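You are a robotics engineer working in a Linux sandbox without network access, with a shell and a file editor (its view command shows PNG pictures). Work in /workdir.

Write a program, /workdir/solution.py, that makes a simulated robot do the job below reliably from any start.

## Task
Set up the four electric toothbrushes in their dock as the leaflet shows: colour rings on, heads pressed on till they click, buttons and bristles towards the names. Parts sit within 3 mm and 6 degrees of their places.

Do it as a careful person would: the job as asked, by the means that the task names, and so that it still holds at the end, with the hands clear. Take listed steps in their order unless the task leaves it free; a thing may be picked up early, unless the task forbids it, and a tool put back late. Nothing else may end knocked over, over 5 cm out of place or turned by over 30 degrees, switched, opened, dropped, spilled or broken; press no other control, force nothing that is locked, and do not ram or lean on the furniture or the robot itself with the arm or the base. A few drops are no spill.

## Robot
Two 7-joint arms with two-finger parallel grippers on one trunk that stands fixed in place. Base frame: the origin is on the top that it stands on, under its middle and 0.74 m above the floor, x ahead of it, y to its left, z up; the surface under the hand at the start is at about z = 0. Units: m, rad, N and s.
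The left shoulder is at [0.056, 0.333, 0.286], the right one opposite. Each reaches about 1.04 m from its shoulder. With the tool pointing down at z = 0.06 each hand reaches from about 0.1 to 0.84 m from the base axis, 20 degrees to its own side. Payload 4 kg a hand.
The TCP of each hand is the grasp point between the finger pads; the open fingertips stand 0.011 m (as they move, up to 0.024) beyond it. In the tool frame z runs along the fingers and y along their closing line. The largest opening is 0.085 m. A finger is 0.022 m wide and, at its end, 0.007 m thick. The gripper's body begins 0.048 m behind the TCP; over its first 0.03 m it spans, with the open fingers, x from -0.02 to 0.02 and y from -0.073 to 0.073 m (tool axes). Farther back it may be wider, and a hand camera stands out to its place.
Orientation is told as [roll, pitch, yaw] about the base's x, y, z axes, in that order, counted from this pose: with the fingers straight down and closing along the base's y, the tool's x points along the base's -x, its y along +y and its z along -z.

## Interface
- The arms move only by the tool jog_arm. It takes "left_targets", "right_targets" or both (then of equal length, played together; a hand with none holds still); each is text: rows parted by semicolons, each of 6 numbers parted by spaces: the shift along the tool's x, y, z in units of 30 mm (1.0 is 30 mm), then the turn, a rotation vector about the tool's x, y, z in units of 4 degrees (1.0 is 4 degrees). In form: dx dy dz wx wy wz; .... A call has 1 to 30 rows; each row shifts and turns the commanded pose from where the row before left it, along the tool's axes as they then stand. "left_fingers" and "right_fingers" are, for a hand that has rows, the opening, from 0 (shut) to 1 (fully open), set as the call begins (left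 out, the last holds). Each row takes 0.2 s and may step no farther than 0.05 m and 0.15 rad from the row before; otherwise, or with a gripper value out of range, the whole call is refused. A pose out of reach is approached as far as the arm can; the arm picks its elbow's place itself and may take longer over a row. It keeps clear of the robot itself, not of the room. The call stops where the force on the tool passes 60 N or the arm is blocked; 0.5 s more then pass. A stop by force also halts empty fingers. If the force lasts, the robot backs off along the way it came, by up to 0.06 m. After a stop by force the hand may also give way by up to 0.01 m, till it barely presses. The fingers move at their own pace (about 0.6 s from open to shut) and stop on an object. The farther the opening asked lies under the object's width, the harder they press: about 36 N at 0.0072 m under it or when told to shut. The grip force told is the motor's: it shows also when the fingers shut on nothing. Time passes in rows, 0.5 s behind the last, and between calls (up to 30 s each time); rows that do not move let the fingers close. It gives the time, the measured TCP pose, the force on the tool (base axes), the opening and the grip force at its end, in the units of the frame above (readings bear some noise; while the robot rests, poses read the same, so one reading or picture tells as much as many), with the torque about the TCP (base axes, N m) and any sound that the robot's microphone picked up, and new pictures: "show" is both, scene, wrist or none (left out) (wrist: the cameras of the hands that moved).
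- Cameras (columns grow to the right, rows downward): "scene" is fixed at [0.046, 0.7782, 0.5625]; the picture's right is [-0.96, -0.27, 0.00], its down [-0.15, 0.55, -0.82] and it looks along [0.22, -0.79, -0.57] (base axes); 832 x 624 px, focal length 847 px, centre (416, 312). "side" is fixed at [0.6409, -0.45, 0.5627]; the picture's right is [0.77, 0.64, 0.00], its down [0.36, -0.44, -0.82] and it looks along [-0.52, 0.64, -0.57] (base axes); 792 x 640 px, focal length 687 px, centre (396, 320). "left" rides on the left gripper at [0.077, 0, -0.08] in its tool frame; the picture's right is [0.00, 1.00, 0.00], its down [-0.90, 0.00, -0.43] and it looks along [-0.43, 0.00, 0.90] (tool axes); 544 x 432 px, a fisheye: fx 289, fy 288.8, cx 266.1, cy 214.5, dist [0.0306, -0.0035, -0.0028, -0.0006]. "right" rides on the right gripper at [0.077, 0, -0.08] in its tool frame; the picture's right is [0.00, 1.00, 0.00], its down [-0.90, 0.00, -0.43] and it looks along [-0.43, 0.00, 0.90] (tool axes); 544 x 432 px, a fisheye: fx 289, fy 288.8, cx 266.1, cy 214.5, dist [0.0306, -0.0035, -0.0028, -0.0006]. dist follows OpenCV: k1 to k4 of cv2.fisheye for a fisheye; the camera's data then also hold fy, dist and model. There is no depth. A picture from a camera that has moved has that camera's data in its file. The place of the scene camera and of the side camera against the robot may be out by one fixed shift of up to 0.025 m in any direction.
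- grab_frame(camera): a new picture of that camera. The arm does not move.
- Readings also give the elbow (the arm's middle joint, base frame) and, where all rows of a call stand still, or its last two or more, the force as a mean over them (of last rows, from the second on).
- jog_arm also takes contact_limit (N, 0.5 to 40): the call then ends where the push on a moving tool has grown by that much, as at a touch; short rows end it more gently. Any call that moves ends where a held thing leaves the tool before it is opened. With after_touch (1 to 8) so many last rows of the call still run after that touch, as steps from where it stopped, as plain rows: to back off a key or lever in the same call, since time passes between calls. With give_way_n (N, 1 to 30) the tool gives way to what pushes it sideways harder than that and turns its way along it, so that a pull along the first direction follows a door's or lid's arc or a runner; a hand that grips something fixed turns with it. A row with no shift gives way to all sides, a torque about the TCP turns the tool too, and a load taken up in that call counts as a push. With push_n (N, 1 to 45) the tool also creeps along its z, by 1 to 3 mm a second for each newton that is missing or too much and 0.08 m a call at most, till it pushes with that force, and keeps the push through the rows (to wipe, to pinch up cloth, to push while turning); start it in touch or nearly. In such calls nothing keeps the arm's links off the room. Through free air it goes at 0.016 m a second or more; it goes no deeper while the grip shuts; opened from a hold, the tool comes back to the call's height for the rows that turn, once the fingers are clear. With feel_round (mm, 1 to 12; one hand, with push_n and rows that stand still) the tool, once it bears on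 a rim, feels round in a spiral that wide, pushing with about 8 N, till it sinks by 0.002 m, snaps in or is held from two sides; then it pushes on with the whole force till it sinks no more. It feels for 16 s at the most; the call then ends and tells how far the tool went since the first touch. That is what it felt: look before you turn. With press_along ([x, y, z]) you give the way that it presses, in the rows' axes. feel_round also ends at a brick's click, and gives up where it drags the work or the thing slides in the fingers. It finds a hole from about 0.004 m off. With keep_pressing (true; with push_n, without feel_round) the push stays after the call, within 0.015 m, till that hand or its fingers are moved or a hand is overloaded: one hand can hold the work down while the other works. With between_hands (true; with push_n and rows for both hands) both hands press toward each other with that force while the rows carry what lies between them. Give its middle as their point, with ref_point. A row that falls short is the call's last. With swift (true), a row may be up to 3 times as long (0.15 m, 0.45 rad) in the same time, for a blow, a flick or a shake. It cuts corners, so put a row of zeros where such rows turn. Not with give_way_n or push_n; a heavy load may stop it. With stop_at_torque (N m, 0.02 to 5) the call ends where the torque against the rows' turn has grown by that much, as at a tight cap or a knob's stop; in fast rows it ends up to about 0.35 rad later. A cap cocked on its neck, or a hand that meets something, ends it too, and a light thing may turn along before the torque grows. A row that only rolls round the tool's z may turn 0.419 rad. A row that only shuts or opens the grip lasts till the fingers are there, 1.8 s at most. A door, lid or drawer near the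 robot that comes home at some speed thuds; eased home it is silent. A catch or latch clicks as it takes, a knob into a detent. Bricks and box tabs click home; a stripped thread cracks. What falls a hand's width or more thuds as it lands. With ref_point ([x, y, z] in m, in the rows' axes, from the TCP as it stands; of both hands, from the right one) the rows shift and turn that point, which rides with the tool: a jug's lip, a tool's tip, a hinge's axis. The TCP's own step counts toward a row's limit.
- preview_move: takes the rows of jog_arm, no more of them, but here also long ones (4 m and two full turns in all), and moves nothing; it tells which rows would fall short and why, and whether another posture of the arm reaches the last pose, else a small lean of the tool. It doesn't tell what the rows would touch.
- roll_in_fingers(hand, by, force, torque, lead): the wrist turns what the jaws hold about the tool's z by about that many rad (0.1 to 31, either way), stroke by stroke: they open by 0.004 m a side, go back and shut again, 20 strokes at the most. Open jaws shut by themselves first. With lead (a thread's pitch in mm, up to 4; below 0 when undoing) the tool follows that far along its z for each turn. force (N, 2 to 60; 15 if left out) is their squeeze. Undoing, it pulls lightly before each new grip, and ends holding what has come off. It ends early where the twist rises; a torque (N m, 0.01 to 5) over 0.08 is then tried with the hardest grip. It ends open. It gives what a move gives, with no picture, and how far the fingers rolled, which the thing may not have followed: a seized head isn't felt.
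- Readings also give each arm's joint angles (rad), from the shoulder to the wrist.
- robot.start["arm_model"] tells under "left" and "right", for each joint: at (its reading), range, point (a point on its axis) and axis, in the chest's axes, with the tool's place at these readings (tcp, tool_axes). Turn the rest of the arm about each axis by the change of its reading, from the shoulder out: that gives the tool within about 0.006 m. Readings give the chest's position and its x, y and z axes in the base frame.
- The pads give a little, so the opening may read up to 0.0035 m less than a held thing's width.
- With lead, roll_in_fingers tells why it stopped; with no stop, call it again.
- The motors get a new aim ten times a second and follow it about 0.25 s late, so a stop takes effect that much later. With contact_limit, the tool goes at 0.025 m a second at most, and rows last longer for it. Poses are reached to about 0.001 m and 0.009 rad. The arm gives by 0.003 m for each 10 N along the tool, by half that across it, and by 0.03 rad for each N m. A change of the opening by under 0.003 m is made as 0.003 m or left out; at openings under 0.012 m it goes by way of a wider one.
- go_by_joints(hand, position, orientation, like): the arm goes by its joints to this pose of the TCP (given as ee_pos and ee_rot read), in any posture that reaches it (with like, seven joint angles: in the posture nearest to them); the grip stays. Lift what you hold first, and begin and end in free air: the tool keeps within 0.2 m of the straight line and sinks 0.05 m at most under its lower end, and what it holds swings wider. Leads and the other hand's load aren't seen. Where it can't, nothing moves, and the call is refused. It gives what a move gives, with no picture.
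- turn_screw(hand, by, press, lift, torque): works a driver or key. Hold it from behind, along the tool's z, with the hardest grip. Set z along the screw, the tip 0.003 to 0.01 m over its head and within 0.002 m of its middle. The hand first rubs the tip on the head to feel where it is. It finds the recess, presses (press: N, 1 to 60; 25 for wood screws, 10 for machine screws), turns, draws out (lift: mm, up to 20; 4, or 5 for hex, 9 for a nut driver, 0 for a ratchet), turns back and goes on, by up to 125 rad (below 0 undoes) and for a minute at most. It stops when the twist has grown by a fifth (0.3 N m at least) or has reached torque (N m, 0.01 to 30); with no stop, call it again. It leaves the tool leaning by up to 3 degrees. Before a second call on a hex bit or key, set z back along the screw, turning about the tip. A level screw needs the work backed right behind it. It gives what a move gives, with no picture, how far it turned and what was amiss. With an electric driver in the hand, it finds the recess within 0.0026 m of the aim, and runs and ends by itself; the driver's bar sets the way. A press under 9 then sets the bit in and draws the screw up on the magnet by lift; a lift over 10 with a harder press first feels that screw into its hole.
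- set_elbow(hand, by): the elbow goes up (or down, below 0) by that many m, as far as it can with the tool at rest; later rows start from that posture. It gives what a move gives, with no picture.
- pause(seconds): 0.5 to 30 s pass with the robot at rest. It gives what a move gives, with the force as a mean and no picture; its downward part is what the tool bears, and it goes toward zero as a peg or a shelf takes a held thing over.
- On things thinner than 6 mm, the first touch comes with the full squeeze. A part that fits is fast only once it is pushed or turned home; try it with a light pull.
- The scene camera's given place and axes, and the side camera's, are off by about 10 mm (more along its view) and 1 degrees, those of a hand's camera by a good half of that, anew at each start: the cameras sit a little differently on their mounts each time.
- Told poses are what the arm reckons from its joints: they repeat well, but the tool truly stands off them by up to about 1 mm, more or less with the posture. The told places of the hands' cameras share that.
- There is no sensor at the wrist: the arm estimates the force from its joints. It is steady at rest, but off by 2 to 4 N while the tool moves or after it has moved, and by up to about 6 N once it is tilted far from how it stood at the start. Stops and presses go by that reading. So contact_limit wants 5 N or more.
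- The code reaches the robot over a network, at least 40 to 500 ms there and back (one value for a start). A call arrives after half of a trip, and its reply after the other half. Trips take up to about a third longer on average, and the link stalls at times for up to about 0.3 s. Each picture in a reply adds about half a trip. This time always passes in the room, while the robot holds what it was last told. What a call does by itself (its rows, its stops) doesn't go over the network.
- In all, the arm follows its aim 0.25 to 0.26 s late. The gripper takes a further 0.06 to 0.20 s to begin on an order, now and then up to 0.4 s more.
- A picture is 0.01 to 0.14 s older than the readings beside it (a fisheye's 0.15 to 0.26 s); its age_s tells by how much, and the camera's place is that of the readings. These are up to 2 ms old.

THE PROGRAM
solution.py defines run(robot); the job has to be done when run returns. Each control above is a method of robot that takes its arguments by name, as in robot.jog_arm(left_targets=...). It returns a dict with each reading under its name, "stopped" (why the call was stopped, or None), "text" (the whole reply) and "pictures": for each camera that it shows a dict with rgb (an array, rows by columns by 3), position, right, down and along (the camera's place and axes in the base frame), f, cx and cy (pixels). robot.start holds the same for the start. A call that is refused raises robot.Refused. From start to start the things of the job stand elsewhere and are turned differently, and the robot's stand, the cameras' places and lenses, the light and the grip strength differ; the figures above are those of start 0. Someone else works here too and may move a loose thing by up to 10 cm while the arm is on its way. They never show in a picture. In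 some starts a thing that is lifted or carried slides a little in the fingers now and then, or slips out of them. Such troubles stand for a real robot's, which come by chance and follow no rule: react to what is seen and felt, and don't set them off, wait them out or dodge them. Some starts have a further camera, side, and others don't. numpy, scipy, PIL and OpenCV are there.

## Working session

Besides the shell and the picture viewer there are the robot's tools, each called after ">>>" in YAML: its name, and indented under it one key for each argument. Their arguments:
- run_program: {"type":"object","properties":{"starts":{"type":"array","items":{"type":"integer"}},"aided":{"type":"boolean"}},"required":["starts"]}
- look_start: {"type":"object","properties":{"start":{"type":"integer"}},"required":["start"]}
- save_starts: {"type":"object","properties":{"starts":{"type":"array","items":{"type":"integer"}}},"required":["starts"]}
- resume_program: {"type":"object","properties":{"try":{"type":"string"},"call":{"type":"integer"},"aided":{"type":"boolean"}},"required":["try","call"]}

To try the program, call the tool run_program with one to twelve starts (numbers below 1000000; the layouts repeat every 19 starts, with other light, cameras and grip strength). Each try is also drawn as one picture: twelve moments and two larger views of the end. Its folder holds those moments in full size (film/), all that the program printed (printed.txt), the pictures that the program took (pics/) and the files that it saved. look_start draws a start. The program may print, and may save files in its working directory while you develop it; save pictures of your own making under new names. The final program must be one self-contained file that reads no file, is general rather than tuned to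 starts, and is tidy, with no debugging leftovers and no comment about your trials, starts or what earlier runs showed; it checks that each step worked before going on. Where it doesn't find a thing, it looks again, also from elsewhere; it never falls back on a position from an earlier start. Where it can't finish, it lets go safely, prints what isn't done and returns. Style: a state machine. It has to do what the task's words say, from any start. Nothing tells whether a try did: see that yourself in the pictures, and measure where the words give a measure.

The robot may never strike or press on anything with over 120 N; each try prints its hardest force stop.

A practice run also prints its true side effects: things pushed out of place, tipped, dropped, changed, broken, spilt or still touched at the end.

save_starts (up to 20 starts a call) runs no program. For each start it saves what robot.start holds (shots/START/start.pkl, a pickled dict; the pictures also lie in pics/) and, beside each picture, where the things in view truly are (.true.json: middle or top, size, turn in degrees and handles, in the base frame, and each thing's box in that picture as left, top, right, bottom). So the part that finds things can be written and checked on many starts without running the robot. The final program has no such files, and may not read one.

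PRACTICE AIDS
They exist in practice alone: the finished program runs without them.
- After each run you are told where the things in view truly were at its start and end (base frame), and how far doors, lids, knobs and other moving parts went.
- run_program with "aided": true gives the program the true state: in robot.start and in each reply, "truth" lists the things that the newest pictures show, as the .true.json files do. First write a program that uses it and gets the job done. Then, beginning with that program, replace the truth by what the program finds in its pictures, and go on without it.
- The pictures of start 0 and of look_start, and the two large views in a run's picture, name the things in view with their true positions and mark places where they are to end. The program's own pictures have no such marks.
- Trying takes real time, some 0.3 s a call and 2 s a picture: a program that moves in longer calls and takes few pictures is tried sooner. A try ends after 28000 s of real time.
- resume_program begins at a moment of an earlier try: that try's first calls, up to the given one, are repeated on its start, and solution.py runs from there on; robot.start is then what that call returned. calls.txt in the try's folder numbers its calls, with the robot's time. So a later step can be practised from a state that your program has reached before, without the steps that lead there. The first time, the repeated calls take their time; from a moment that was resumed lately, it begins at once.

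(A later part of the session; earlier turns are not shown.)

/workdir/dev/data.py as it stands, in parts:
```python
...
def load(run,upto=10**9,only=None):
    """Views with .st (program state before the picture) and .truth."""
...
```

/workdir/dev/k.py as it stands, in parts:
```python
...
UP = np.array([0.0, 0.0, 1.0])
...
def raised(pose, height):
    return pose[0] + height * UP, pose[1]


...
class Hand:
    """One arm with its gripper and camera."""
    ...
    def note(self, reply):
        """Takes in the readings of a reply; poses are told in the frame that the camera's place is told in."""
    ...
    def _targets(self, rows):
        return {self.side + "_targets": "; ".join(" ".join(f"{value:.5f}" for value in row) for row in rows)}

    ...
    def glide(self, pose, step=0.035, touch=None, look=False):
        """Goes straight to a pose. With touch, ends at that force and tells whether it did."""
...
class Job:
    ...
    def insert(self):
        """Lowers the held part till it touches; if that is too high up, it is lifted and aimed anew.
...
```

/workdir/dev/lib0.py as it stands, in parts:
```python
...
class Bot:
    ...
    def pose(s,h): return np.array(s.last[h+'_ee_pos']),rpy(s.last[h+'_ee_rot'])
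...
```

```bash
cd /workdir; cat src/g_parts.py src/c_hand.py
```

```text
# ---------------------------------------------------------------- the parts

YAWS = np.radians(np.arange(0, 360, 15))
STEEP_PITCHES = np.radians([0, -15, 15, -30, 30, -45, 45, -60, 60])
FLAT_PITCHES = np.radians([-45, 45, -55, 55, -65, 65, -75, 75, -90, 90])
CROSS_PITCHES = np.concatenate([STEEP_PITCHES + math.pi / 2, STEEP_PITCHES - math.pi / 2])


def probe_table(*groups):
    """Probes as colours and rows of point, offset across the line of sight, and weight (below 0: not that colour)."""
    rows = [(colour, [*point, aside, weight]) for colour, points, offsets, weight in groups
            for point in points for aside in offsets]
    return np.array([colour for colour, _ in rows]), np.array([row for _, row in rows])


def on_axis(*heights):
    return np.outer(heights, UP)


class Part:
    """One of the things to be put in place; pose is where it was last seen.

    Each kind of part tells:
      bulk                  capsules along its axis (from, to, radius)
      span, balance         its length, and the height of its centre of mass
      hold, lying_holds     the heights at which it is taken when it stands and when it lies
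      width, opening, bite  its width there, how far the fingers open for it, and how deep their pads bite
      play                  how far it may swing in the fingers, about each of its axes
      seat                  the height of its seat over the socket's floor
      entry, snug           how far above the seat it can still be stuck, and how far above it is surely in
      perches               the heights above the seat at which it may come to rest
      twists                the cost of each of the YAWS as a twist in the seat
      rolls                 the turns about its axis that look different
      odds                  the odds that it stands on the table, stands on the dock or the holder, and lies
      outline, probes       its edges, and its colours as it stands and as it lies
    """

    rolls = perches = (0.0,)
    yaw_doubt, roll_doubt, worth_a_look = 0.0, 1e-4, False

    def __init__(self, slot):
        self.slot = slot
        self.pose = None
        self.lost = True
        self.tries = 0
        self.doubted = []

    def settle(self, pose):
        """Notes the part at a new place."""
        self.pose, self.lost = pose, False
        self.views = []

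    def doubt(self):
        """Notes that the part was not borne out where it seemed to be."""
        self.doubted.append(self.middle)
        self.lost = True

    def gripped(self):
        """Notes that the fingers have shut on the part."""

    def released(self, pose):
        self.pose = pose

    def looseness(self, narrowing):
        """How far the part may have slid down (the likeliest first) and how far it may have swung about each axis,
        in fingers that have closed by that much since they took it."""
        return (0.0, 0.0025, 0.005, 0.008), self.play

    @property
    def radius(self):
        return self.bulk[0][2]

    @property
    def middle(self):
        return self.pose[0] + self.balance * self.pose[1][:, 2]

    @property
    def upright(self):
        return self.pose[1][2, 2] > 0.9

    @property
    def plumb(self):
        return self.pose[1][2, 2] > math.cos(math.radians(4))

    def capsules(self, pose):
        return [(pose[0] + low * pose[1][:, 2], pose[0] + high * pose[1][:, 2], radius)
                for low, high, radius in self.bulk]

    def lowest(self, pose):
        return min(min(start[2], end[2]) - radius for start, end, radius in self.capsules(pose))

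    def solid(self, pose):
        space = Space()
        for capsule in self.capsules(pose):
            space.add_capsule(*capsule)
        return space

    def spheres(self, pose):
        return np.array([[*centre, radius + 0.004] for start, end, radius in self.capsules(pose)
                         for centre in np.linspace(start, end, 2 + int(length(end - start) / 0.015))])

    def resemblance(self, views, positions, axes, upright, cover=None, alone=True):
        """How much the pictures look as if the part were at each pose, and how much of it they show, summed.

        With alone, the same shade of its colour beside the pose counts against it.
        """
        colours, table = self.probes if upright else self.lying_probes
        points = positions[:, None] + table[:, :3] @ inverse(axes)
        inside, outside = np.maximum(table[:, 4], 0), np.maximum(-table[:, 4], 0) * alone
        total, shown = np.zeros((2, len(positions)))
        for view in views:
            probes = points + table[:, 3:4] * unit(np.cross(points - view.place, axes[..., None, :, 2]))
            seen, tints, like = view.sees(probes), view.tints(probes), np.zeros(probes.shape[:2])
            if cover:
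                seen &= ~cover.hides(view.place, probes.reshape(-1, 3)).reshape(seen.shape)
            score = 1.0
            for colour in set(colours):
                mine = colours == colour
                like[:, mine] = likeness(tints[:, mine], colour)
                score = score * ((like * seen) @ (inside * mine)) / (seen @ (inside * mine) + 1e-6)
            spill = (like * seen) @ outside / np.maximum(seen @ outside, 1)
            if not upright:
                shade = (like * seen * tints[..., 2]) @ inside / ((like * seen) @ inside + 1e-6)
                same = like * ramp(0.2 - np.abs(tints[..., 2] - shade[:, None]), 0.2)
                spill = 1.6 * np.where(view.shows(view.project(probes), 1), same, 1) @ outside / max(outside.sum(), 1)
            share = seen @ inside / inside.sum()
            total += share * score * np.maximum(1 - spill, 0)
            shown += share
        return total, shown

    def merit(self, fit):
        """How well the edges and the colours bear out a fit of the part."""
        views = [edges.view for edges in fit.edges]
        colours = [self.resemblance(views, fit.pose[0][None], fit.pose[1], upright)[0] for upright in (True, False)]
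        return fit.strength * (1 + np.sum(colours) / len(views))

    def grips(self, anyhow):
        """The tool's poses in the part's frame, in rows by yaw, and the cost of each.

        With anyhow, they need not be fit for bringing a lying part upright.
        """
        up = self.pose[1][2]
        if self.upright:
            choices = YAWS, STEEP_PITCHES, [self.hold]
        elif anyhow:
            holds = self.balance + max(0.8 * self.balance - 0.004, 0) * np.array([0, -0.5, 0.5, -1, 1])
            choices = YAWS + math.atan2(up[1], up[0]), CROSS_PITCHES, holds
        else:
            choices = YAWS + math.atan2(up[1], up[0]), FLAT_PITCHES, self.lying_holds
        yaw, pitch, hold = grid(*choices).T.reshape(3, len(YAWS), -1)
        axes = tool_axes(yaw, pitch)
        ahead, aside, down = np.moveaxis(up @ axes, -1, 0)
        spare = (self.hold if self.upright else self.radius) - 0.002
        share = np.minimum(spare / (0.011 * np.abs(ahead) + self.bite * np.abs(down) + 1e-9), 1)
        pad = np.stack([-0.011 * (1 - share) * np.sign(ahead.round(1)), 0 * share, 0.0235 - self.bite * share], -1)
        position = hold[..., None] * UP - apply(axes, pad)
        body = hand_spheres(self.opening)
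        body = body[body[:, 2] < -0.05]
        centres = position[..., None, :] + body[:, :3] @ inverse(axes)
        clear = self.solid((np.zeros(3), np.eye(3))).distance(centres) > body[:, 3]
        usable = (np.abs(aside) < 0.2) & (down < -0.45) & clear.all(-1)
        slant = np.arccos(np.clip(-down, -1, 1)) if anyhow else np.abs(pitch)
        return (position, axes), np.where(usable, 2.0 * slant + (hold != hold[0, 0]), np.inf)

    def touches(self):
        """The tool's poses in the part's frame at which shut fingers bear on it, if it is low, and the cost of each."""
        low, high, radius = self.bulk[0]
        places = [self.balance] if high - low < radius else [self.balance, low + 0.005, high - 0.005]
        yaw, lean, spin, place = grid(YAWS[::2], STEEP_PITCHES[::2], YAWS[::6], places).T
        axes = self.pose[1].T @ tool_axes(yaw, lean) @ about_z(spin)
        up = self.pose[1][2]
        corner = FINGERTIP * UP - np.sign((up @ axes).round(1)) * (0.011, 0.007, 0)
        top = np.outer(place, UP) + up * (self.span - self.balance if self.upright else radius)
        usable = ((lean > 0) | (spin == 0)) & (self.pose[0][2] + top @ up < 0.07)
        return (top - apply(axes, corner), axes), np.where(usable, 2.0 * lean + (place != place[0]), np.inf)


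class Handle(Part):
    bulk = ((0.0135, 0.115, 0.0135), (0.115, 0.138, 0.0105), (0.138, 0.167, 0.004))
    span, balance, odds = SHAFT_TOP, 0.069, (1, 0.5, 1)
    hold, width, bite, opening = 0.111, 0.0256, 0.0065, 0.042
    lying_holds, play = (0.111, 0.058, 0.015), (0.008, 0.035, 0)
    seat, entry, snug = 0.0, RIM_TOP - DOCK_TOP, 0.010
    twists = np.where(YAWS == 0, 0, 6 + np.abs(wrap(YAWS)))
    outline = staticmethod(handle_outline)

    def __init__(self, slot):
        super().__init__(slot)
        colour = BRUSHES[slot][0]
        self.name = colour + " handle"
        self.telltale = PANEL_STEPS[colour]
        self.probes = probe_table((colour, on_axis(0.118, 0.130, 0.105, 0.022, 0.010), [0], 1),
                                  (colour, on_axis(0.045, 0.080), [-0.009, 0.009], 0.5),
                                  (colour, on_axis(0.020, 0.060, 0.110), [-0.021, 0.021], -1))
        self.lying_probes = probe_table((colour, on_axis(0.022, 0.116, 0.012, 0.126), [-0.004, 0.004], 1),
                                        (colour, on_axis(0.045, 0.069, 0.093), [-0.009, 0.009], 0.5),
                                        (colour, on_axis(0.020, 0.053, 0.085, 0.118), [-0.023, 0.023], -1),
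                                        (colour, on_axis(-0.014, 0.152), [-0.008, 0.008], -1))

    def settle(self, pose):
        super().settle(pose)
        self.yaw_doubt = math.inf
        self.votes = np.zeros(len(YAWS))
        self.looks = 0

    def released(self, pose):
        """Its front is to be checked again where it now stands."""
        self.pose, self.looks = pose, 0
        self.yaw_doubt += 0.08
        self.votes *= min(1, 4 / max(self.votes.max(), 1))

    def looseness(self, narrowing):
        """The fingers close further as the handle's taper slides down between them."""
        if narrowing < 0.0015:
            return (0.0,), self.play
        return (0.025, 0.022, 0.028, 0.019, 0.031, 0.0), (0.04, 0.04, 0)

    @property
    def worth_a_look(self):
        return self.upright and self.yaw_doubt > math.radians(2) and self.looks < 5

    def read_front(self, view, position, cover):
        """Takes in what a picture, which shows the handle at that position, tells of the way that it faces."""
        self.votes += self._votes(view, position, cover)
        best, distance = self.votes.argmax(), length(view.place - position - BUTTON[2] * self.pose[1][:, 2])
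        if self.votes[best] < 3:
            self.yaw_doubt = math.inf
        if self.votes[best] < 3 or distance > 0.43:
            return
        if self.votes[best] > self.votes[[-1, 0, 1]].max() + 1 or math.isinf(self.yaw_doubt):
            self._spin(YAWS[best])
            self.votes, self.yaw_doubt = np.roll(self.votes, -best), 0.15
        axes = self.pose[1]
        fit = Fit(lambda eye: np.concatenate([handle_outline(eye), panel_outline(eye)]), (position, axes), [view],
                  (0.001, 0.001, 0.001, 0.003, 0.003, 0.15), 1 / distance, cover, axes)
        panel = Fit(panel_outline, fit.pose, [view], (1e-5,) * 6, 1.5, cover)
        if panel.count >= 8 and panel.support > 0.55:
            spin, doubt = fit.change[5], math.hypot(fit.doubt[5], 0.01)
            share = self.yaw_doubt ** 2 / (self.yaw_doubt ** 2 + doubt ** 2)
            self._spin(share * spin)
            self.yaw_doubt = max(doubt * math.sqrt(share), abs(spin) * min(share, 1 - share), 0.015)

    def _spin(self, angle):
        self.pose = self.pose[0], self.pose[1] @ about_z(angle)

    def _votes(self, view, position, cover):
        """For each turn of the handle, how much the picture speaks for a panel there."""
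        spokes = apply(self.pose[1] @ about_z(np.radians(np.arange(0, 360, 5))), FRONT)
        points = position + 0.0135 * spokes[:, None] + np.outer([PANEL_TOP - 0.005, PANEL_TOP + 0.005], self.pose[1][:, 2])
        sight = view.place - points[:, 0]
        head_on = (unit(sight) * spokes).sum(1)
        hidden = cover.hides(view.place, points.reshape(-1, 3)).reshape(points.shape[:2]) | ~view.sees(points)
        plain = ~hidden.any(1) & (head_on > max(0.45 * head_on.max(), 0.14))
        weight = plain * np.clip(0.5 * head_on / length(sight), 0, 1) ** 2
        contrast = (view.tints(points[:, 0]) - view.tints(points[:, 1])) @ self.telltale
        return ndimage.convolve1d(weight * np.clip(4 * (contrast - 1), -1, 1), np.ones(15), mode="wrap")[::3]


class Ring(Part):
    bulk = ((0.0039, 0.0041, RING_OUTER),)
    span, balance, odds = RING_HEIGHT, RING_HEIGHT / 2, (1, 0.9, 0.7)
    hold, width, bite, opening = 0.006, 0.0164, 0.0065, 0.030
    lying_holds, play = (RING_HEIGHT / 2,), (0.008, 0.07, 0)
    seat, entry, snug = SHOULDER, SHAFT_TOP - SHOULDER, 0.004
    twists = np.zeros(len(YAWS))
    outline = staticmethod(ring_outline)

    def __init__(self, slot):
        super().__init__(slot)
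        colour = BRUSHES[slot][1]
        self.name = colour + " ring"
        self.probes = probe_table((colour, 0.0072 * circle(8) + 0.006 * UP, [0], 1),
                                  (colour, 0.018 * circle(8) + 0.004 * UP, [0], -1))
        self.lying_probes = probe_table((colour, 0.0072 * circle(8) + 0.004 * UP, [0], 1),
                                        (colour, on_axis(0.004), [-0.016, 0.016], -1),
                                        (colour, on_axis(-0.010, 0.018), [-0.004, 0.004], -1))


class Head(Part):
    bulk = ((0.007, 0.060, 0.007), (0.068, 0.070, 0.0085))
    span, balance, odds = HEAD_LENGTH, HEAD_LENGTH / 2, (0.6, 0.4, 1)
    hold, width, bite, opening = DISC_AT, 0.0132, 0.0085, 0.026
    lying_holds, play = (0.018, 0.036), (0.05, 0.04, 0.15)
    seat, entry, snug = NECK_TOP, SHAFT_TOP - NECK_TOP, 0.017
    twists = np.where(YAWS == 0, 0, np.inf)
    rolls, perches = YAWS[::2], (0.0, 0.005, 0.010, 0.015)
    outline = staticmethod(head_outline)
    probes = probe_table(("bristle", on_axis(DISC_AT + 0.001) + 0.008 * FRONT, [-0.002, 0.002], 2),
                         ("white", on_axis(DISC_AT + 0.003), [-0.002, 0.002], 1),
                         ("white", on_axis(0.025, 0.050), [0], 0.5),
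                         ("bristle", on_axis(DISC_AT) - 0.003 * FRONT, [-0.018, 0.018], -1))
    lying_probes = probe_table(("white", on_axis(0.020, 0.057, 0.011, 0.029, 0.038, 0.048), [0], 1),
                               ("white", on_axis(0.010, 0.029, 0.048, 0.067), [-0.013, 0.013], -1),
                               ("white", on_axis(-0.009, 0.086), [0], -1))

    def __init__(self, slot):
        super().__init__(slot)
        self.name = f"head of the {BRUSHES[slot][0]} brush"
        self.pressed = self.home = False

    def settle(self, pose):
        super().settle(pose)
        self.roll_doubt = 0.3

    def gripped(self):
        self.pressed = self.home = False

    def grips(self, anyhow):
        """A standing head is pinched by the edge of its disc, a lying one by its stem."""
        grips, cost = super().grips(anyhow)
        return grips, cost + np.where(self.upright & (np.abs(grips[1][..., 1] @ FRONT) > 0.1), np.inf, 0)
# ---------------------------------------------------------------- motion

class Hand:
    """One arm with its gripper and camera."""

    def __init__(self, robot, side):
        self.robot, self.side = robot, side
        self.chain = Chain(robot.start, side)
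        self.inward = -1 if side == "left" else 1
        self.rest = np.array([0.3 * self.inward, -0.4, 0, 0.4, 0, 1.6, 0]) * self.chain.signs
        self.resting = False
        self.mount = np.zeros(3), np.eye(3)
        self.table_tint = np.array([0.31, -0.29, 4.6])
        self.offsets = []
        self.note(robot.start)
        self.aim = self.pose

    def note(self, reply):
        """Takes in the readings of a reply; poses are told in the frame that the camera's place is told in."""
        read = {key[len(self.side) + 1:]: value for key, value in reply.items() if key.startswith(self.side + "_")}
        self.joints = np.array(read["joint angles"])
        self.opening = read["width"]
        self.force = np.array(read.get("mean force", read["force"]))
        self.clicked = any(line.startswith("heard") and ("snap" in line or "click" in line)
                           for line in reply.get("text", "").splitlines())
        position = np.array(read["ee_pos"])
        axes = Rotation.from_euler("xyz", read["ee_rot"]).as_matrix() @ TOOL_DOWN
        picture = reply.get("pictures", {}).get(self.side)
        if picture is not None:
            self.view = View(picture, self)
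            seen_position, seen_axes = self.view.tool
            self.offsets.append([*(seen_position - position), *turn_of(seen_axes @ axes.T)])
        offset = np.median(self.offsets[-9:], 0) if self.offsets else np.zeros(6)
        self.pose = position + offset[:3], turn(offset[3:]) @ axes

    def _rows(self, pose, step):
        start, start_axes = self.aim
        shift, spin = pose[0] - start, turn_of(start_axes.T @ pose[1])
        count = max(1, math.ceil(length(shift) / step), math.ceil(length(spin) / min(0.14, 6 * step)))
        return [[*shift @ start_axes @ turn(spin * i / count) / count / 0.03, *np.degrees(spin / count) / 4]
                for i in range(count)]

    def _targets(self, rows):
        return {self.side + "_targets": "; ".join(" ".join(f"{value:.5f}" for value in row) for row in rows)}

    def _call(self, control, **arguments):
        """Tells whether the call ended at a touch that it was to stop at; any other stop is trouble."""
        try:
            reply = control(**arguments)
        except self.robot.Refused as refusal:
            raise Refusal(f"a move was refused: {refusal}") from None
        self.note(reply)
        stopped = reply["stopped"]
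        if stopped:
            self.aim = self.pose
            if not ("contact_limit" in arguments and "asked" in stopped):
                raise Trouble(stopped)
        return bool(stopped)

    def can_reach(self, pose):
        return "fall short" not in self.robot.preview_move(**self._targets(self._rows(pose, 0.045)))["text"]

    def glide(self, pose, step=0.035, touch=None, look=False):
        """Goes straight to a pose. With touch, ends at that force and tells whether it did."""
        rows = self._rows(pose, step) + [[0] * 6] * (3 if look else 0)
        for i in range(0, len(rows), 30):
            options = {"contact_limit": touch} if touch else {}
            if look and i + 30 >= len(rows):
                options["show"] = "wrist"
            if self._call(self.robot.jog_arm, **self._targets(rows[i:i + 30]), **options):
                return True
        astray = length(self.pose[0] - pose[0]) > 0.002 or length(turn_of(self.pose[1].T @ pose[1])) > 0.02
        self.aim = self.pose if astray else pose
        return False

    def wait(self):
        self._call(self.robot.jog_arm, **self._targets([[0] * 6] * 3))

    def look(self):
        self._call(self.robot.jog_arm, **self._targets([[0] * 6] * 2), show="wrist")

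    def fingers(self, opening):
        self._call(self.robot.jog_arm, **self._targets([[0] * 6]), **{self.side + "_fingers": opening / OPEN})

    def open_wide(self):
        if self.opening < OPEN - 0.001:
            self.fingers(OPEN)

    def push_home(self, floor, force):
        """Pushes straight down in small steps, up to that force or down to that height; tells whether it clicked."""
        start, unloaded = self.pose[0], self.force[2]
        clicked = self.clicked
        while not clicked and self.force[2] - unloaded < force and self.pose[0][2] > floor:
            drift = (self.pose[0] - start) * (1, 1, 0)
            goal = self.aim[0] - 0.6 * drift - 0.002 * UP, self.aim[1]
            self._call(self.robot.jog_arm, **self._targets(self._rows(goal, 0.001) + [[0] * 6] * 2))
            self.aim, clicked = goal, self.clicked
        eased = raised(self.aim, 0.0003 * max(self.force[2] - unloaded, 0))
        self._call(self.robot.jog_arm, **self._targets(self._rows(eased, 0.004)))
        self.aim = eased
        return clicked

    def travel(self, goal, space, spheres):
        """Goes to a posture by a clear way that keeps as high over the table as its ends allow."""
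        tips, tools, _, _ = self.chain.forward(np.array([self.joints, goal]))
        lowest = (tips[:, 2:] + tools[:, 2] @ spheres[:, :3].T - spheres[:, 3]).min()
        space = Space(space)
        space.add_box(np.zeros(3), np.eye(3), (2, 2, min(lowest - 0.015, CRUISE - 0.025)))
        stops = self.chain.route(self.joints, goal, space, spheres)
        self.resting = False
        for start, end in zip(stops, stops[1:]):
            self._swing(start, end)
        if length(self.pose[0] - tips[1]) > 0.02:
            raise Trouble("the arm did not get where it was sent")
        self.resting = goal is self.rest

    def _swing(self, start, end):
        """Goes along a line in joint space, in legs along which the tool goes nearly straight.

        A long leg that the robot refuses is halved; a short one is done as a glide.
        """
        tips, tools, _, _ = self.chain.forward(np.linspace(start, end, 13))
        sags = min(tips[0, 2], tips[-1, 2]) - tips[:, 2].min() > 0.02
        if length(tips - np.linspace(tips[0], tips[-1], 13)).max() < 0.1 and not sags:
            angles = Rotation.from_matrix(tools[-1] @ TOOL_DOWN).as_euler("xyz")
            try:
                self._call(self.robot.go_by_joints, hand=self.side, position=tips[-1].tolist(),
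                           orientation=angles.tolist(), like=end.tolist())
                self.aim = self.pose
                return
            except Refusal:
                if np.abs(end - start).max() < 0.7:
                    self.glide((tips[-1], tools[-1]))
                    return
        self._swing(start, (start + end) / 2)
        self._swing((start + end) / 2, end)
```

```bash
cd /workdir; cat dev/drive.py dev/stub.py dev/mess.py; cat tmp/sum.sh tmp/ed.py; cat src/a_head.py
```

```text
"""Dev wrapper: logs each state and compares with the truth when aided."""
import time,pickle,os,traceback
import numpy as np, math
import k
from k import *
from harness import Tap
def tname(part):
    return {Handle:BRUSHES[part.slot][0]+' toothbrush handle',Ring:BRUSHES[part.slot][1]+' brush ring',Head:'fresh brush head'}[type(part)]
def tpose(part,truth):
    c=[t for t in truth or [] if t['name']==tname(part)]
    if not c or part.pose is None: return None
    mid=part.pose[0]+part.pose[1][:,2]*{Handle:0.085,Ring:0.004,Head:0.0385}[type(part)]+(part.pose[1]@FRONT*0.002 if type(part) is Head else 0)
    t=min(c,key=lambda t:length(np.array(t['centre'])-mid)); return t,mid
def perr(part,truth):
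    r=tpose(part,truth)
    if r is None: return '?'
    t,mid=r; d=(mid-t['centre'])*1000; a=np.degrees(wrap(yaw_of(part.pose[1])-np.radians(t['yaw'])))
    return f"({d[0]:.0f},{d[1]:.0f},{d[2]:.0f}"+('' if type(part) is Ring else f",{a:.0f}°")+(f",tilt{t['tilt']}/{np.degrees(math.acos(min(1,part.pose[1][2,2]))):.0f}" if t['tilt']>1 else '')+')'
def short(p): return '-' if p is None else type(p).__name__[:2]+str(p.slot)
class Dev(Job):
    def __init__(s,robot):
        s.tap=robot; super().__init__(robot); s.f=open('log.txt','w'); s.t0=time.time(); s.snap=open('snap.pkl','wb'); s.line=[]
        import cfg; s.drops=cfg.drops(np.random.default_rng(int(abs(robot.start['left_ee_pos'][0]+robot.start['right_ee_pos'][1])*1e4)+cfg.SEED))
        for p in s.scene.parts: p.tries=2*cfg.RESUME
    def log(s,*a): print(*a,file=s.f,flush=True)
    def see(s,pose=None):
        st=dict(dock=s.scene.dock,holder=s.scene.holder,parts=[dict(p.__dict__,probes=None,lying_probes=None,views=None) for p in s.scene.parts],held=s.scene.held and s.scene.parts.index(s.scene.held),grip=s.grip,first_grip=s.first_grip,mount={h.side:h.mount for h in s.hands},state=s.state.name,part=s.part and s.scene.parts.index(s.part))
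        try: v=super().see(pose)
        finally: pickle.dump((s.tap.n,st),s.snap); s.snap.flush()
        if s.scene.held: s.log(f'   #{s.tap.n} held {perr(s.part,s.tap.truth)} grip {(s.grip[0]*1000).round(1)}')
        return v
    def step(s,state):
        s.state=state; t=time.time(); c=time.process_time(); n=s.tap.n
        if s.scene.held and state in (State.CARRY,State.INSERT) and (s.scene.parts.index(s.part),state.name) in s.drops:
            s.drops.remove((s.scene.parts.index(s.part),state.name)); s.hand.fingers(s.part.width+0.008); s.hand.fingers(0); s.log(f'#{s.tap.n} SABOTAGE {short(s.part)} before {state.name}')
        try: nx=super().step(state)
        except Trouble as e:
            s.log(f'#{n}-{s.tap.n} {state.name} {short(s.part)} TROUBLE {e}'); print(f'#{s.tap.n}',end=' '); raise
        x=''; T=s.tap.truth
        if state is State.CHOOSE and nx in (State.GRASP,State.DRAG): x=f'{s.plan.hand.side} cost {s.plan.cost:.1f} pitch {np.degrees(math.acos(min(1,-(s.plan.origin[1]@s.plan.grip[1])[2,2]))):.0f}{"L"*s.plan.lying} rise {s.plan.rise:.2f} aside {getattr(s.plan,"aside",None)}'
        if state is State.DRAG: x=f'stroke {s.plan.stroke*1000}'
        if state in (State.SURVEY,State.SEARCH,State.VERIFY): x=' '.join(short(p)+('LOST' if p.lost else perr(p,T)) for p in s.scene.parts)
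        if state is State.INSPECT: x=' '.join(f'{short(p)}{perr(p,T)}d{np.degrees(p.yaw_doubt):.1f}' for p in s.scene.parts[:4] if not p.lost)
        if state is State.INSERT: x=f'gap {(compose(s.hand.pose,s.grip)[0][2]-s.plan.end(0)[0][2])*1000:.1f} F {s.hand.force}'
        if state in (State.PRESS,State.TAMP): x=f'home {s.part.home}'
        if state is State.RELEASE: x=perr(s.part,T)
        s.log(f'#{n}-{s.tap.n} {state.name} {short(s.part)} {x} [{time.time()-t:.0f}s cpu{time.process_time()-c:.1f}]')
        return nx
def drive(robot):
    np.set_printoptions(precision=1,suppress=True,linewidth=200)
    robot=Tap(robot); j=Dev(robot)
    om=j.scene.measure
    def m(part,view,doubt=0.006,stays=False):
        r=om(part,view,doubt,stays)
        if not stays: j.log(f'   #{robot.n} measure {short(part)} {r} {perr(part,robot.truth)} d{np.degrees(part.yaw_doubt):.1f}')
        return r
    j.scene.measure=m
    try: j.run()
    except Exception: j.log(traceback.format_exc()); print(traceback.format_exc()[-600:])
    print(f'{time.time()-j.t0:.0f}s cpu {time.process_time():.0f} calls {robot.n}')
import sys
sys.path.insert(0,'/workdir/dev')
from drive import drive
def run(robot): drive(robot)
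"""Dev: seats three handles, then drops the other parts here and there and takes search pictures of each."""
from drive import *
import drive as D
class Mess(Dev):
    def __init__(s,robot):
        super().__init__(robot); s.drops=[]; s.rng=np.random.default_rng(int(abs(robot.start['left_ee_pos'][0]+robot.start['right_ee_pos'][1])*1e4))
        last=int(s.rng.choice([1,1,1,0,2,3])); s.script=[i for i in range(4) if i!=last]+[8,4,9,5,10,11,6,last]; s.seat=set(range(4))-{last}; s.n=0
    def choose(s):
        while s.script:
            i=s.script[0]; p=s.scene.parts[i]
            if p.lost or p.tries>=2 or s.scene.seated(p): s.script.pop(0); continue
            s.plan=cheapest(Transfer(s.scene,h,p,i not in s.seat) for h in s.hands); s.part=p
            if math.isinf(s.plan.cost): s.script.pop(0); continue
            return State.GRASP
        return State.END
    def carry(s):
        sc,p,h=s.scene,s.part,s.hand; i=sc.parts.index(p)
        if i in s.seat: return super().carry()
        s.script.pop(0); r=s.rng.uniform()
        over=compose(sc.dock,(SOCKETS[p.slot]+s.rng.normal(size=3)*(0.025,0.025,0),np.eye(3)))[0]
        at=over if r<0.6 or i<4 else p.pose[0]+s.rng.uniform()*(over-p.pose[0])
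        tools=compose((np.append(at[:2],0.22),about_z(YAWS)),undo(s.grip))
        cost,top=h.chain.stations(tools[0],tools[1],0.0,sc.obstacles(h),hand_spheres(0.04))
        if np.isfinite(cost.min()): s.go(h,top[(cost+0.2*np.abs(top-h.joints).sum(1)).argmin()])
        p.pose=compose(h.pose,s.grip)[0]*(1,1,0),np.eye(3); h.fingers(0.05); h.wait(); sc.held=None; p.lost=True; s.views.clear()
        known=[np.array(t['centre']) for t in getattr(s,'all',[])]; aim=p.middle; n0=s.tap.n; s.state=State.SEARCH; got=None
        for j in range(4):
            v=s.see_from_best(aim,lambda e:0)
            if v is None: break
            T=[t for t in s.tap.truth if t['name']==tname(p) and (i<8 or ((t['tilt']>5 or t['centre'][2]>0.1) and all(length(np.array(t['centre'])-q)>0.01 for q in getattr(s,'heads',[]))))]
            if T: got=T[0]; aim=np.array(got['centre'])
            elif got is None: aim=WORKPLACE+(0.0,0.3*(-1)**j,0.03)
            if got and j>=2: break
        if got and i>=8: s.heads=getattr(s,'heads',[])+[aim]
        s.log(f'#{n0}-{s.tap.n} SEARCH {short(p)} {got}')
        s.views.clear()
        return State.CHOOSE
    def step(s,state):
        if state is State.CARRY and s.scene.parts.index(s.part) not in s.seat: s.state=state; return s.carry()
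        return super().step(state)
def drive(robot):
    D.Dev=Mess; D.drive(robot)
#!/bin/bash
# sum.sh RUN FROM TO : compact log
/workdir/tmp/lg.sh $1 ${2:-0} ${3:-9999} | W=400 awk '{ if ($2=="SEARCH" && $4!="TROUBLE") {o=$1" "$2" "$3; for(i=4;i<=NF;i++) if (index($i,$3)==1 || index($i,"LOST")) o=o" "$i; print o} else if ($2=="SURVEY"||$2=="INSPECT"||$2=="VERIFY") printf "%s %s %s; ",$1,$2,$3; else if ($2=="CHOOSE") {if (NF>3) printf "%s %s %s c%s p%s %s; ",$1,$3,$4,$6,$8,($12=="True"?"ASIDE":"")} else if ($4=="TROUBLE") print substr($0,1,90); else if ($2=="DRAG") print; else if ($2=="RELEASE") print "REL",$4; else if ($2=="INSERT") printf "gap %s; ",$5; else if ($2=="PRESS"||$2=="TAMP") printf "%s %s; ",$2,$5}'
def edit(p,*pairs):
    p='/workdir/'+p; s=open(p).read()
    for a,b in zip(pairs[::2],pairs[1::2]):
        assert s.count(a)==1,(p,a,s.count(a)); s=s.replace(a,b)
    open(p,'w').write(s)
def between(p,a,b,new):
    p='/workdir/'+p; s=open(p).read(); i=s.index(a); j=s.index(b,i) if b else len(s); open(p,'w').write(s[:i]+new+s[j:])
"""Sets up four electric toothbrushes in their dock: handles, then colour rings, then heads.

Lengths are in metres, angles in radians, poses are (position, axes) in the base frame.
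A part's z runs up its axis from its foot; its front (button, bristles, names) faces its -y.
"""
import copy
import math
from enum import Enum

import cv2
import numpy as np
from scipy import ndimage
from scipy.spatial.transform import Rotation

# ---------------------------------------------------------------- the product, as on the leaflet

BRUSHES = (("black", "red"), ("white", "purple"), ("pink", "yellow"), ("green", "blue"))

DOCK_HALF = (0.1275, 0.045)
DOCK_TOP, RIM_TOP = 0.020, 0.034
SOCKETS = np.array([[(k - 1.5) * 0.06, 0.008, DOCK_TOP] for k in range(4)])
DOTS = SOCKETS + [-0.014, -0.036, 0.0]
HOLDER_HALF = (0.085, 0.025)
HOLDER_TOP = 0.012
PEGS = np.array([[(k - 1.5) * 0.04, 0.0, HOLDER_TOP] for k in range(4)])
LEAFLET_HALF, LEAFLET_DEPTH, LEAFLET_TOP = 0.21, 0.155, 0.265

SHOULDER, NECK_TOP, SHAFT_TOP = 0.140, 0.148, 0.170
PANEL_FOOT, PANEL_TOP, PANEL_ANGLE = 0.029, 0.101, 0.663
BUTTON, BUTTON_RADIUS = np.array([0.0, -0.0145, 0.088]), 0.0049
RING_HEIGHT, RING_OUTER, RING_INNER = 0.008, 0.0084, 0.0063
HEAD_LENGTH, DISC_AT, DISC_RADIUS = 0.077, 0.070, 0.007
HANDLE_PROFILE = ((0.0, 0.0135), (0.110, 0.0135), (0.126, 0.0125), (SHOULDER, 0.009))
TUFT_PROFILE = ((-0.003, DISC_RADIUS), (0.0036, DISC_RADIUS), (0.0044, 0.006), (0.011, 0.006))
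HEAD_PROFILE = ((0.0, 0.007), (0.020, 0.0065), (0.050, 0.0036), (0.063, 0.0036))

# ---------------------------------------------------------------- geometry

UP = np.array([0.0, 0.0, 1.0])
FRONT = np.array([0.0, -1.0, 0.0])
WORKPLACE = np.array([0.3, 0.0, 0.0])
TOOL_DOWN = np.diag([-1.0, 1.0, -1.0])
RANDOM = np.random.default_rng(0)


def turn(vector):
    """Rotation matrices for rotation vectors."""
    vector = np.asarray(vector, float)
    return Rotation.from_rotvec(vector.reshape(-1, 3)).as_matrix().reshape(vector.shape[:-1] + (3, 3))


def turn_of(matrix):
    """Rotation vectors for rotation matrices."""
    return Rotation.from_matrix(matrix.reshape(-1, 3, 3)).as_rotvec().reshape(matrix.shape[:-1])


def about_y(angle):
    return turn(np.multiply.outer(angle, [0.0, 1.0, 0.0]))


def about_z(angle):
    return turn(np.multiply.outer(angle, UP))


def tool_axes(yaw, pitch):
    """The tool pointing down, its fingers swung ahead by pitch, then turned by yaw."""
    return about_z(yaw) @ about_y(-np.asarray(pitch)) @ TOOL_DOWN


def apply(matrix, vector):
    return (matrix @ np.asarray(vector)[..., None])[..., 0]


def inverse(matrix):
    return np.swapaxes(matrix, -1, -2)


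def compose(pose, local):
    """A pose that is given in another pose's frame."""
    return pose[0] + apply(pose[1], local[0]), pose[1] @ local[1]


def undo(pose):
    return -apply(inverse(pose[1]), pose[0]), inverse(pose[1])


def raised(pose, height):
    return pose[0] + height * UP, pose[1]


def length(vector):
    return np.linalg.norm(vector, axis=-1)


def unit(vector):
    return vector / (length(vector)[..., None] + 1e-12)


def wrap(angle):
    return (angle + math.pi) % (2 * math.pi) - math.pi


def yaw_of(axes):
    return math.atan2(axes[1, 0] - axes[0, 1], axes[0, 0] + axes[1, 1])


def frame_along(way):
    """Axes whose z points that way, and whose x is level."""
    level = unit(np.cross(UP, way) + [1e-7, 0, 0])
    return np.stack([level, np.cross(way, level), way], -1)


def grid(*ranges):
    """Every combination of the values, one per row."""
    return np.stack(np.meshgrid(*ranges, indexing="ij"), -1).reshape(-1, len(ranges))


def every(firsts, seconds):
    """Every pair of one of the firsts and one of the seconds, as two arrays."""
    first, second = grid(np.arange(len(firsts)), np.arange(len(seconds))).T
    return np.asarray(firsts)[first], np.asarray(seconds)[second]


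def circle(count):
    angle = np.arange(count) * 2 * math.pi / count
    return np.stack([np.cos(angle), np.sin(angle), np.zeros(count)], -1)


class Trouble(Exception):
    """A step that did not work out."""


class Refusal(Trouble):
    """A move that the robot would not make."""
```

```bash
cd /workdir; ls runs | tail -8; sed -n '/^ *63[6-9]\b/p;/^ *64[0-4]\b/p' runs/020_start65/calls.txt | cut -c1-330; echo; sed -n '/^ *23[5-9]\b/p;/^ *24[0-2]\b/p' runs/020_start65/calls.txt | cut -c1-200; head -3 runs/020_start65/calls.txt | cut -c1-200; wc -l runs/020_start65/calls.txt; grep -n "DRAG" runs/020_start65/log.txt | cut -c1-200; cat dev/harness.py
```

```text
017_start66
017_start67
017_start68
017_start69
018_start70
018_start71
019_start65
020_start65
636 1646.0 s go_by_joints
637 1647.4 s jog_arm
638 1648.5 s preview_move
639 1650.5 s jog_arm
640 1652.3 s jog_arm
641 1656.8 s jog_arm
642 1658.4 s jog_arm
643 1659.8 s jog_arm
644 1662.0 s jog_arm

235 580.3 s jog_arm
236 582.4 s go_by_joints
237 584.0 s jog_arm
238 585.6 s jog_arm
239 587.5 s go_by_joints
240 589.1 s jog_arm
241 590.5 s jog_arm
242 597.1 s go_by_joints
1 1.2 s jog_arm
2 2.4 s jog_arm
3 6.8 s go_by_joints
1363 runs/020_start65/calls.txt
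33:#79-86 DRAG Ha1 TROUBLE the white handle was not felt
252:#581-588 DRAG He3 TROUBLE the head of the green brush is not where it was
257:#591-601 DRAG He0 TROUBLE the head of the black brush was not felt
264:#632-643 DRAG He0 stroke [56.6 56.6  0. ] [44s cpu4.3]
321:#796-806 DRAG He2 TROUBLE the head of the pink brush was not felt
import pickle, time, copy
class Tap:
    """Logs calls and replies (dev only)."""
    def __init__(s,robot):
        s._r=robot; s.start=robot.start; s.Refused=robot.Refused; s.truth=robot.start.get('truth'); s._f=open('tap.pkl','wb'); s.n=0; s.spent={}
        s._put('start',{},robot.start)
    def _put(s,name,kw,o):
        if isinstance(o,dict):
            o=dict(o); o['pictures']={c:{k:v for k,v in p.items() if k!='rgb'} for c,p in o.get('pictures',{}).items()}
        pickle.dump((s.n,name,kw,o),s._f); s._f.flush()
    def __getattr__(s,name):
        def f(**kw):
            s.n+=1; t=time.time()
            try: o=getattr(s._r,name)(**kw)
            except s._r.Refused as e: s._put(name,kw,str(e)); raise
            k=name+('+pic' if o.get('pictures') else ''); a=s.spent.setdefault(k,[0,0]); a[0]+=1; a[1]=round(a[1]+time.time()-t,1)
            if o.get('pictures') and 'truth' in o: s.truth=o['truth']
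            s._put(name,kw,o); return o
        return f
```

```bash
cd /workdir; cat > tmp/q1.py <<'E'
import pickle,sys,numpy as np
np.set_printoptions(precision=4,suppress=True,linewidth=200)
f=open(f'/workdir/runs/{sys.argv[1]}/tap.pkl','rb'); a,b=int(sys.argv[2]),int(sys.argv[3])
while True:
    try: n,name,kw,o=pickle.load(f)
    except EOFError: break
    if a<=n<=b:
        side='left' if ('left_targets' in kw or kw.get('hand')=='left') else 'right'
        t=kw.get(side+'_targets','')
        print(n,name,side,{k:v for k,v in kw.items() if 'targets' not in k and k not in('like','position','orientation')},len(t.split(';')),t.split(';')[0][:60], o if isinstance(o,str) else (o.get('t'),o.get(side+'_ee_pos'),o.get(side+'_ee_rot'),o.get(side+'_force'),o.get(side+'_width'),o.get('stopped')))
E
python tmp/q1.py 020_start65 639 643; python tmp/q1.py 020_start65 236 241; sed -n '/^ *91[0-5]\b/p;/^ *51[0-2]\b/p' runs/020_start65/calls.txt; sed -n 270,274p runs/020_start65/calls.txt
```

```text
639 jog_arm right {'show': 'wrist'} 9 0.53368 0.00102 0.88973 0.01434 -0.04557 0.00410 (2722.8, [0.1504, -0.1139, 0.0561], [-0.005, -0.543, -1.571], [-3.5, -4.0, 1.7], 0.0, None)
640 jog_arm right {} 1 0.01312 -0.00086 0.00082 0.02627 -0.01422 0.04675 (2726.0, [0.1506, -0.1125, 0.056], [-0.005, -0.543, -1.58], [-3.1, -3.3, 1.4], 0.0, None)
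641 jog_arm right {'contact_limit': 7} 10 0.04303 -0.00011 0.07061 -0.00000 0.00000 -0.00000 (2729.1, [0.1505, -0.1129, 0.036], [-0.005, -0.543, -1.58], [-2.7, -3.2, 3.5], 0.0, "stopped in row 10 (right hand): the force on the tool changed by as much as was asked; the commanded pose now lies on the row's line, as far along as the tool got")
642 jog_arm right {'contact_limit': 21} 17 0.09688 0.10963 -0.05662 0.00000 0.00000 0.00000 (2733.5, [0.207, -0.0563, 0.0347], [-0.005, -0.545, -1.58], [-0.5, -2.7, 2.1], 0.0, None)
643 jog_arm right {} 7 -0.23386 -0.00144 -0.38724 0.00000 0.00000 0.00000 (2735.9, [0.2073, -0.0557, 0.1303], [-0.005, -0.541, -1.579], [-2.2, -1.3, 1.2], 0.0, None)
236 preview_move right {} 3 0.24070 -0.00935 1.03309 -0.01202 -0.08121 -0.00760 (None, None, None, None, None, None)
237 jog_arm right {'show': 'wrist'} 5 0.20517 -0.01480 0.86721 -0.01803 -0.12181 -0.01140 (1358.6, [0.2614, -0.1949, 0.2285], [0.007, -0.241, -2.402], [-1.4, -1.8, 2.7], 0.0173, None)
238 jog_arm right {} 1 0.04337 0.00009 0.12498 -0.01075 0.03711 -0.03923 (1360.3, [0.2614, -0.1949, 0.2243], [0.007, -0.241, -2.402], [-2.0, -1.6, 1.5], 0.0173, None)
239 jog_arm right {'contact_limit': 7} 21 0.01896 -0.00008 0.07780 0.00000 0.00000 0.00000 (1364.2, [0.262, -0.1946, 0.1958], [0.005, -0.241, -2.401], [-1.5, -3.0, 1.9], 0.0173, "stopped in row 15 (right hand): the force on the tool changed by as much as was asked; the commanded pose now lies on the row's line, as far along as the tool got")
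240 jog_arm right {} 4 -0.06547 0.00158 -0.26672 0.00000 0.00000 0.00000 (1366.0, [0.2619, -0.1946, 0.2295], [0.007, -0.239, -2.402], [-0.3, -3.0, 0.1], 0.0173, None)
241 jog_arm right {'show': 'wrist'} 4 -0.00767 -0.02663 0.00173 0.06748 0.02486 -0.00670 (1367.8, [0.2614, -0.1946, 0.2287], [0.0, -0.234, -2.402], [-0.5, -3.1, 0.1], 0.0173, None)
510 1364.2 s jog_arm
511 1366.0 s jog_arm
512 1367.8 s jog_arm
910 2722.8 s jog_arm
911 2726.0 s jog_arm
912 2729.1 s jog_arm
913 2733.5 s jog_arm
914 2735.9 s jog_arm
915 2740.5 s go_by_joints
270 674.8 s go_by_joints
271 676.2 s jog_arm
272 678.8 s jog_arm
273 680.1 s jog_arm
274 682.7 s go_by_joints
```

```bash
cd /workdir; cat > dev/exp1.py <<'E'
import sys
sys.path.insert(0,'/workdir/dev')
from k import *
def run(robot):
    np.set_printoptions(precision=4,suppress=True,linewidth=200)
    h=Hand(robot,'right')
    def show(tag,r=None):
        print(tag,'pos',h.pose[0],'F',h.force,'w',h.opening, '' if r is None else r['text'][-420:].replace('\n',' | '))
    top=raised(h.pose,0.004); show('start')
    for off in ((0,0,0),(0.002,0,0),(-0.001,-0.003,0)):
        p=top[0]+off,top[1]
        h.glide(p); t=h.glide(raised(p,-0.05),step=0.0025,touch=7); show(f'touch {t} {off}')
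        if h.pose[0][2]>0.193:
            r=robot.jog_arm(**h._targets([[0]*6]*2),push_n=9,feel_round=4,press_along=(-UP@h.pose[1]).tolist()); t0=h.pose; h.note(r); h.aim=h.pose
            print('FEEL',h.pose[0]-t0[0],r['t'],r['stopped'],[l for l in r['text'].splitlines() if not l.startswith(('left','right_j','right_el','chest'))])
        h.glide((h.pose[0]*(1,1,0)+top[0][2]*UP,h.pose[1]),step=0.01)
        r=robot.jog_arm(**h._targets([[0]*6]*3),show='wrist'); h.note(r)
        print([(t['name'],t['centre'],t['tilt']) for t in r['truth'] if t['centre'][2]>0.1])
E
cp dev/exp1.py solution.py
```

```text
(no output)
```

>>> resume_program:
  try: "020_start65"
  call: 509
  aided: true

```text
start 65: the program ran to its end; ended at 1440 s after 15 calls; force stops 0; side effects: tb ring2 is still touched; picture: runs/021_start65/film.png
truly, at the start (base frame, m): toothbrush dock middle [0.291, -0.187, 0.017], turned 28.0 degrees; black toothbrush handle middle [0.04, -0.111, 0.085], turned -4.0 degrees; red brush ring middle [0.466, -0.577, 0.004], turned 125.0 degrees; white toothbrush handle middle [0.246, -0.042, 0.085], turned -98.0 degrees; purple brush ring middle [0.544, -0.46, 0.004], turned 135.0 degrees; pink toothbrush handle middle [0.116, -0.257, 0.085], turned -44.0 degrees; yellow brush ring middle [0.597, -0.529, 0.004], turned 76.0 degrees; green toothbrush handle middle [0.104, -0.051, 0.085], turned -77.0 degrees; blue brush ring middle [0.403, -0.594, 0.004], turned 172.0 degrees; fresh brush head middle [0.506, -0.214, 0.05], turned -51.0 degrees; fresh brush head middle [0.531, -0.245, 0.05], turned -51.0 degrees; fresh brush head middle [0.556, -0.276, 0.05], turned -51.0 degrees; fresh brush head middle [0.582, -0.307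, 0.05], turned -51.0 degrees; leaflet middle [0.547, 0.003, 0.133], turned -47.0 degrees; brush head holder middle [0.545, -0.259, 0.014], turned -51.0 degrees
truly, at the end (base frame, m): toothbrush dock middle [0.291, -0.187, 0.017], turned 28.0 degrees; black toothbrush handle middle [0.208, -0.222, 0.105], turned 28.0 degrees; red brush ring middle [0.209, -0.222, 0.164], turned -159.0 degrees; white toothbrush handle middle [0.261, -0.194, 0.105], turned 28.0 degrees; purple brush ring middle [0.261, -0.197, 0.202], turned -61.0 degrees; pink toothbrush handle middle [0.315, -0.167, 0.105], turned 28.0 degrees; yellow brush ring middle [0.553, -0.476, 0.004], turned 77.0 degrees; green toothbrush handle middle [0.367, -0.137, 0.105], turned 28.0 degrees; blue brush ring middle [0.403, -0.594, 0.004], turned 172.0 degrees; fresh brush head middle [0.28, -0.002, 0.008], turned 131.0 degrees; fresh brush head middle [0.39, -0.209, 0.018], turned -93.0 degrees; fresh brush head middle [0.504, -0.135, 0.007], turned -153.0 degrees; fresh brush head middle [0.121, -0.109, 0.007], turned -7.0 degrees; brush head holder middle [0.545, -0.259, 0.014], turned -50.0 degrees; leaflet middle [0.547, 0.003, 0.133], turned -47.0 degrees
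truly, parts that move: ninth socket switch turns from -7 (shut) to 7 (open) degrees: -7 at the start, -7 to -7 on the way, -7 at the end
.1956]', 'right_ee_rot: [0.0, -0.237, -2.393]', 'right_force: [-3.0, -2.8, 9.8]', 'right_mean force: [-1.23, -2.58, 10.43]', 'right_torque: [0.34, -0.17, 0.04]', 'right_width: 0.0173', 'right_grasp_force: 47.6', "right joints allow a turn about the tool's z of: [3.316, -3.142]", 'the right tool went since the first touch: [0.0008, 0.0002, -0.0002]']
[('black toothbrush handle', [0.208, -0.222, 0.105], 0), ('red brush ring', [0.209, -0.222, 0.164], 0), ('white toothbrush handle', [0.261, -0.194, 0.105], 0), ('purple brush ring', [0.264, -0.194, 0.202], 178), ('pink toothbrush handle', [0.315, -0.167, 0.105], 0), ('green toothbrush handle', [0.367, -0.137, 0.105], 0), ('leaflet', [0.547, 0.003, 0.133], 0)]
touch True (0.002, 0, 0) pos [ 0.2635 -0.196   0.1959] F [-1.7 -2.7  3.6] w 0.0167 
FEEL [ 0.001  -0.0011  0.0003] 1409.6 None ['t: 1409.6', 'right_ee_pos: [0.2644, -0.1959, 0.196]', 'right_ee_rot: [0.007, -0.232, -2.403]', 'right_force: [-1.7, -2.0, 11.0]', 'right_mean force: [-1.28, -2.28, 11.0]', 'right_torque: [0.46, -0.1, 0.07]', 'right_width: 0.0167', 'right_grasp_force: 48.1', "right joints allow a turn about the tool's z of: [3.316, -3.142]", 'the right tool went since the first touch: [0.0006, -0.0013, 0.0001]']
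[('black toothbrush handle', [0.208, -0.222, 0.105], 0), ('red brush ring', [0.209, -0.222, 0.164], 0), ('white toothbrush handle', [0.261, -0.194, 0.105], 0), ('purple brush ring', [0.265, -0.196, 0.202], 178), ('pink toothbrush handle', [0.315, -0.167, 0.105], 0), ('green toothbrush handle', [0.367, -0.137, 0.105], 0), ('leaflet', [0.547, 0.003, 0.133], 0)]
touch True (-0.001, -0.003, 0) pos [ 0.2599 -0.1975  0.1959] F [-0.8 -2.3  3.6] w 0.0167 
FEEL [ 0.0006 -0.0003  0.0001] 1436.0 None ['t: 1436.0', 'right_ee_pos: [0.2605, -0.1967, 0.1959]', 'right_ee_rot: [0.007, -0.236, -2.401]', 'right_force: [0.0, -2.4, 10.0]', 'right_mean force: [-0.18, -2.39, 11.07]', 'right_torque: [0.5, 0.16, -0.06]', 'right_width: 0.0167', 'right_grasp_force: 48.2', "right joints allow a turn about the tool's z of: [3.316, -3.142]", 'the right tool went since the first touch: [0.0002, -0.0009, -0.0001]']
[('black toothbrush handle', [0.208, -0.222, 0.105], 0), ('red brush ring', [0.209, -0.222, 0.164], 0), ('white toothbrush handle', [0.261, -0.194, 0.105], 0), ('purple brush ring', [0.261, -0.197, 0.202], 178), ('pink toothbrush handle', [0.315, -0.167, 0.105], 0), ('green toothbrush handle', [0.367, -0.137, 0.105], 0), ('leaflet', [0.547, 0.003, 0.133], 0)]
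```

```bash
cd /workdir; cat > dev/exp1.py <<'E'
import sys
sys.path.insert(0,'/workdir/dev')
from k import *
def run(robot):
    np.set_printoptions(precision=4,suppress=True,linewidth=200)
    h=Hand(robot,'right')
    top=h.pose[0]*(1,1,0)+0.1995*UP,h.pose[1]
    h.glide(top,step=0.005)
    for y in np.arange(-3,4)*0.0008:
        row=[]
        for x in np.arange(-3,4)*0.0008:
            p=top[0]+(x,y,0),top[1]
            h.glide(p,step=0.005); t=h.glide(raised(p,-0.009),step=0.002,touch=7)
            row.append(f'{h.pose[0][2]*1000:.1f}{"*" if t else " "}')
            h.glide(p,step=0.005)
        print(f'{y*1000:5.1f}',*row)
    h.glide(raised(top,0.03),step=0.01)
    r=robot.jog_arm(**h._targets([[0]*6]*3),show='wrist'); h.note(r)
E
cp dev/exp1.py solution.py
```

```text
(no output)
```

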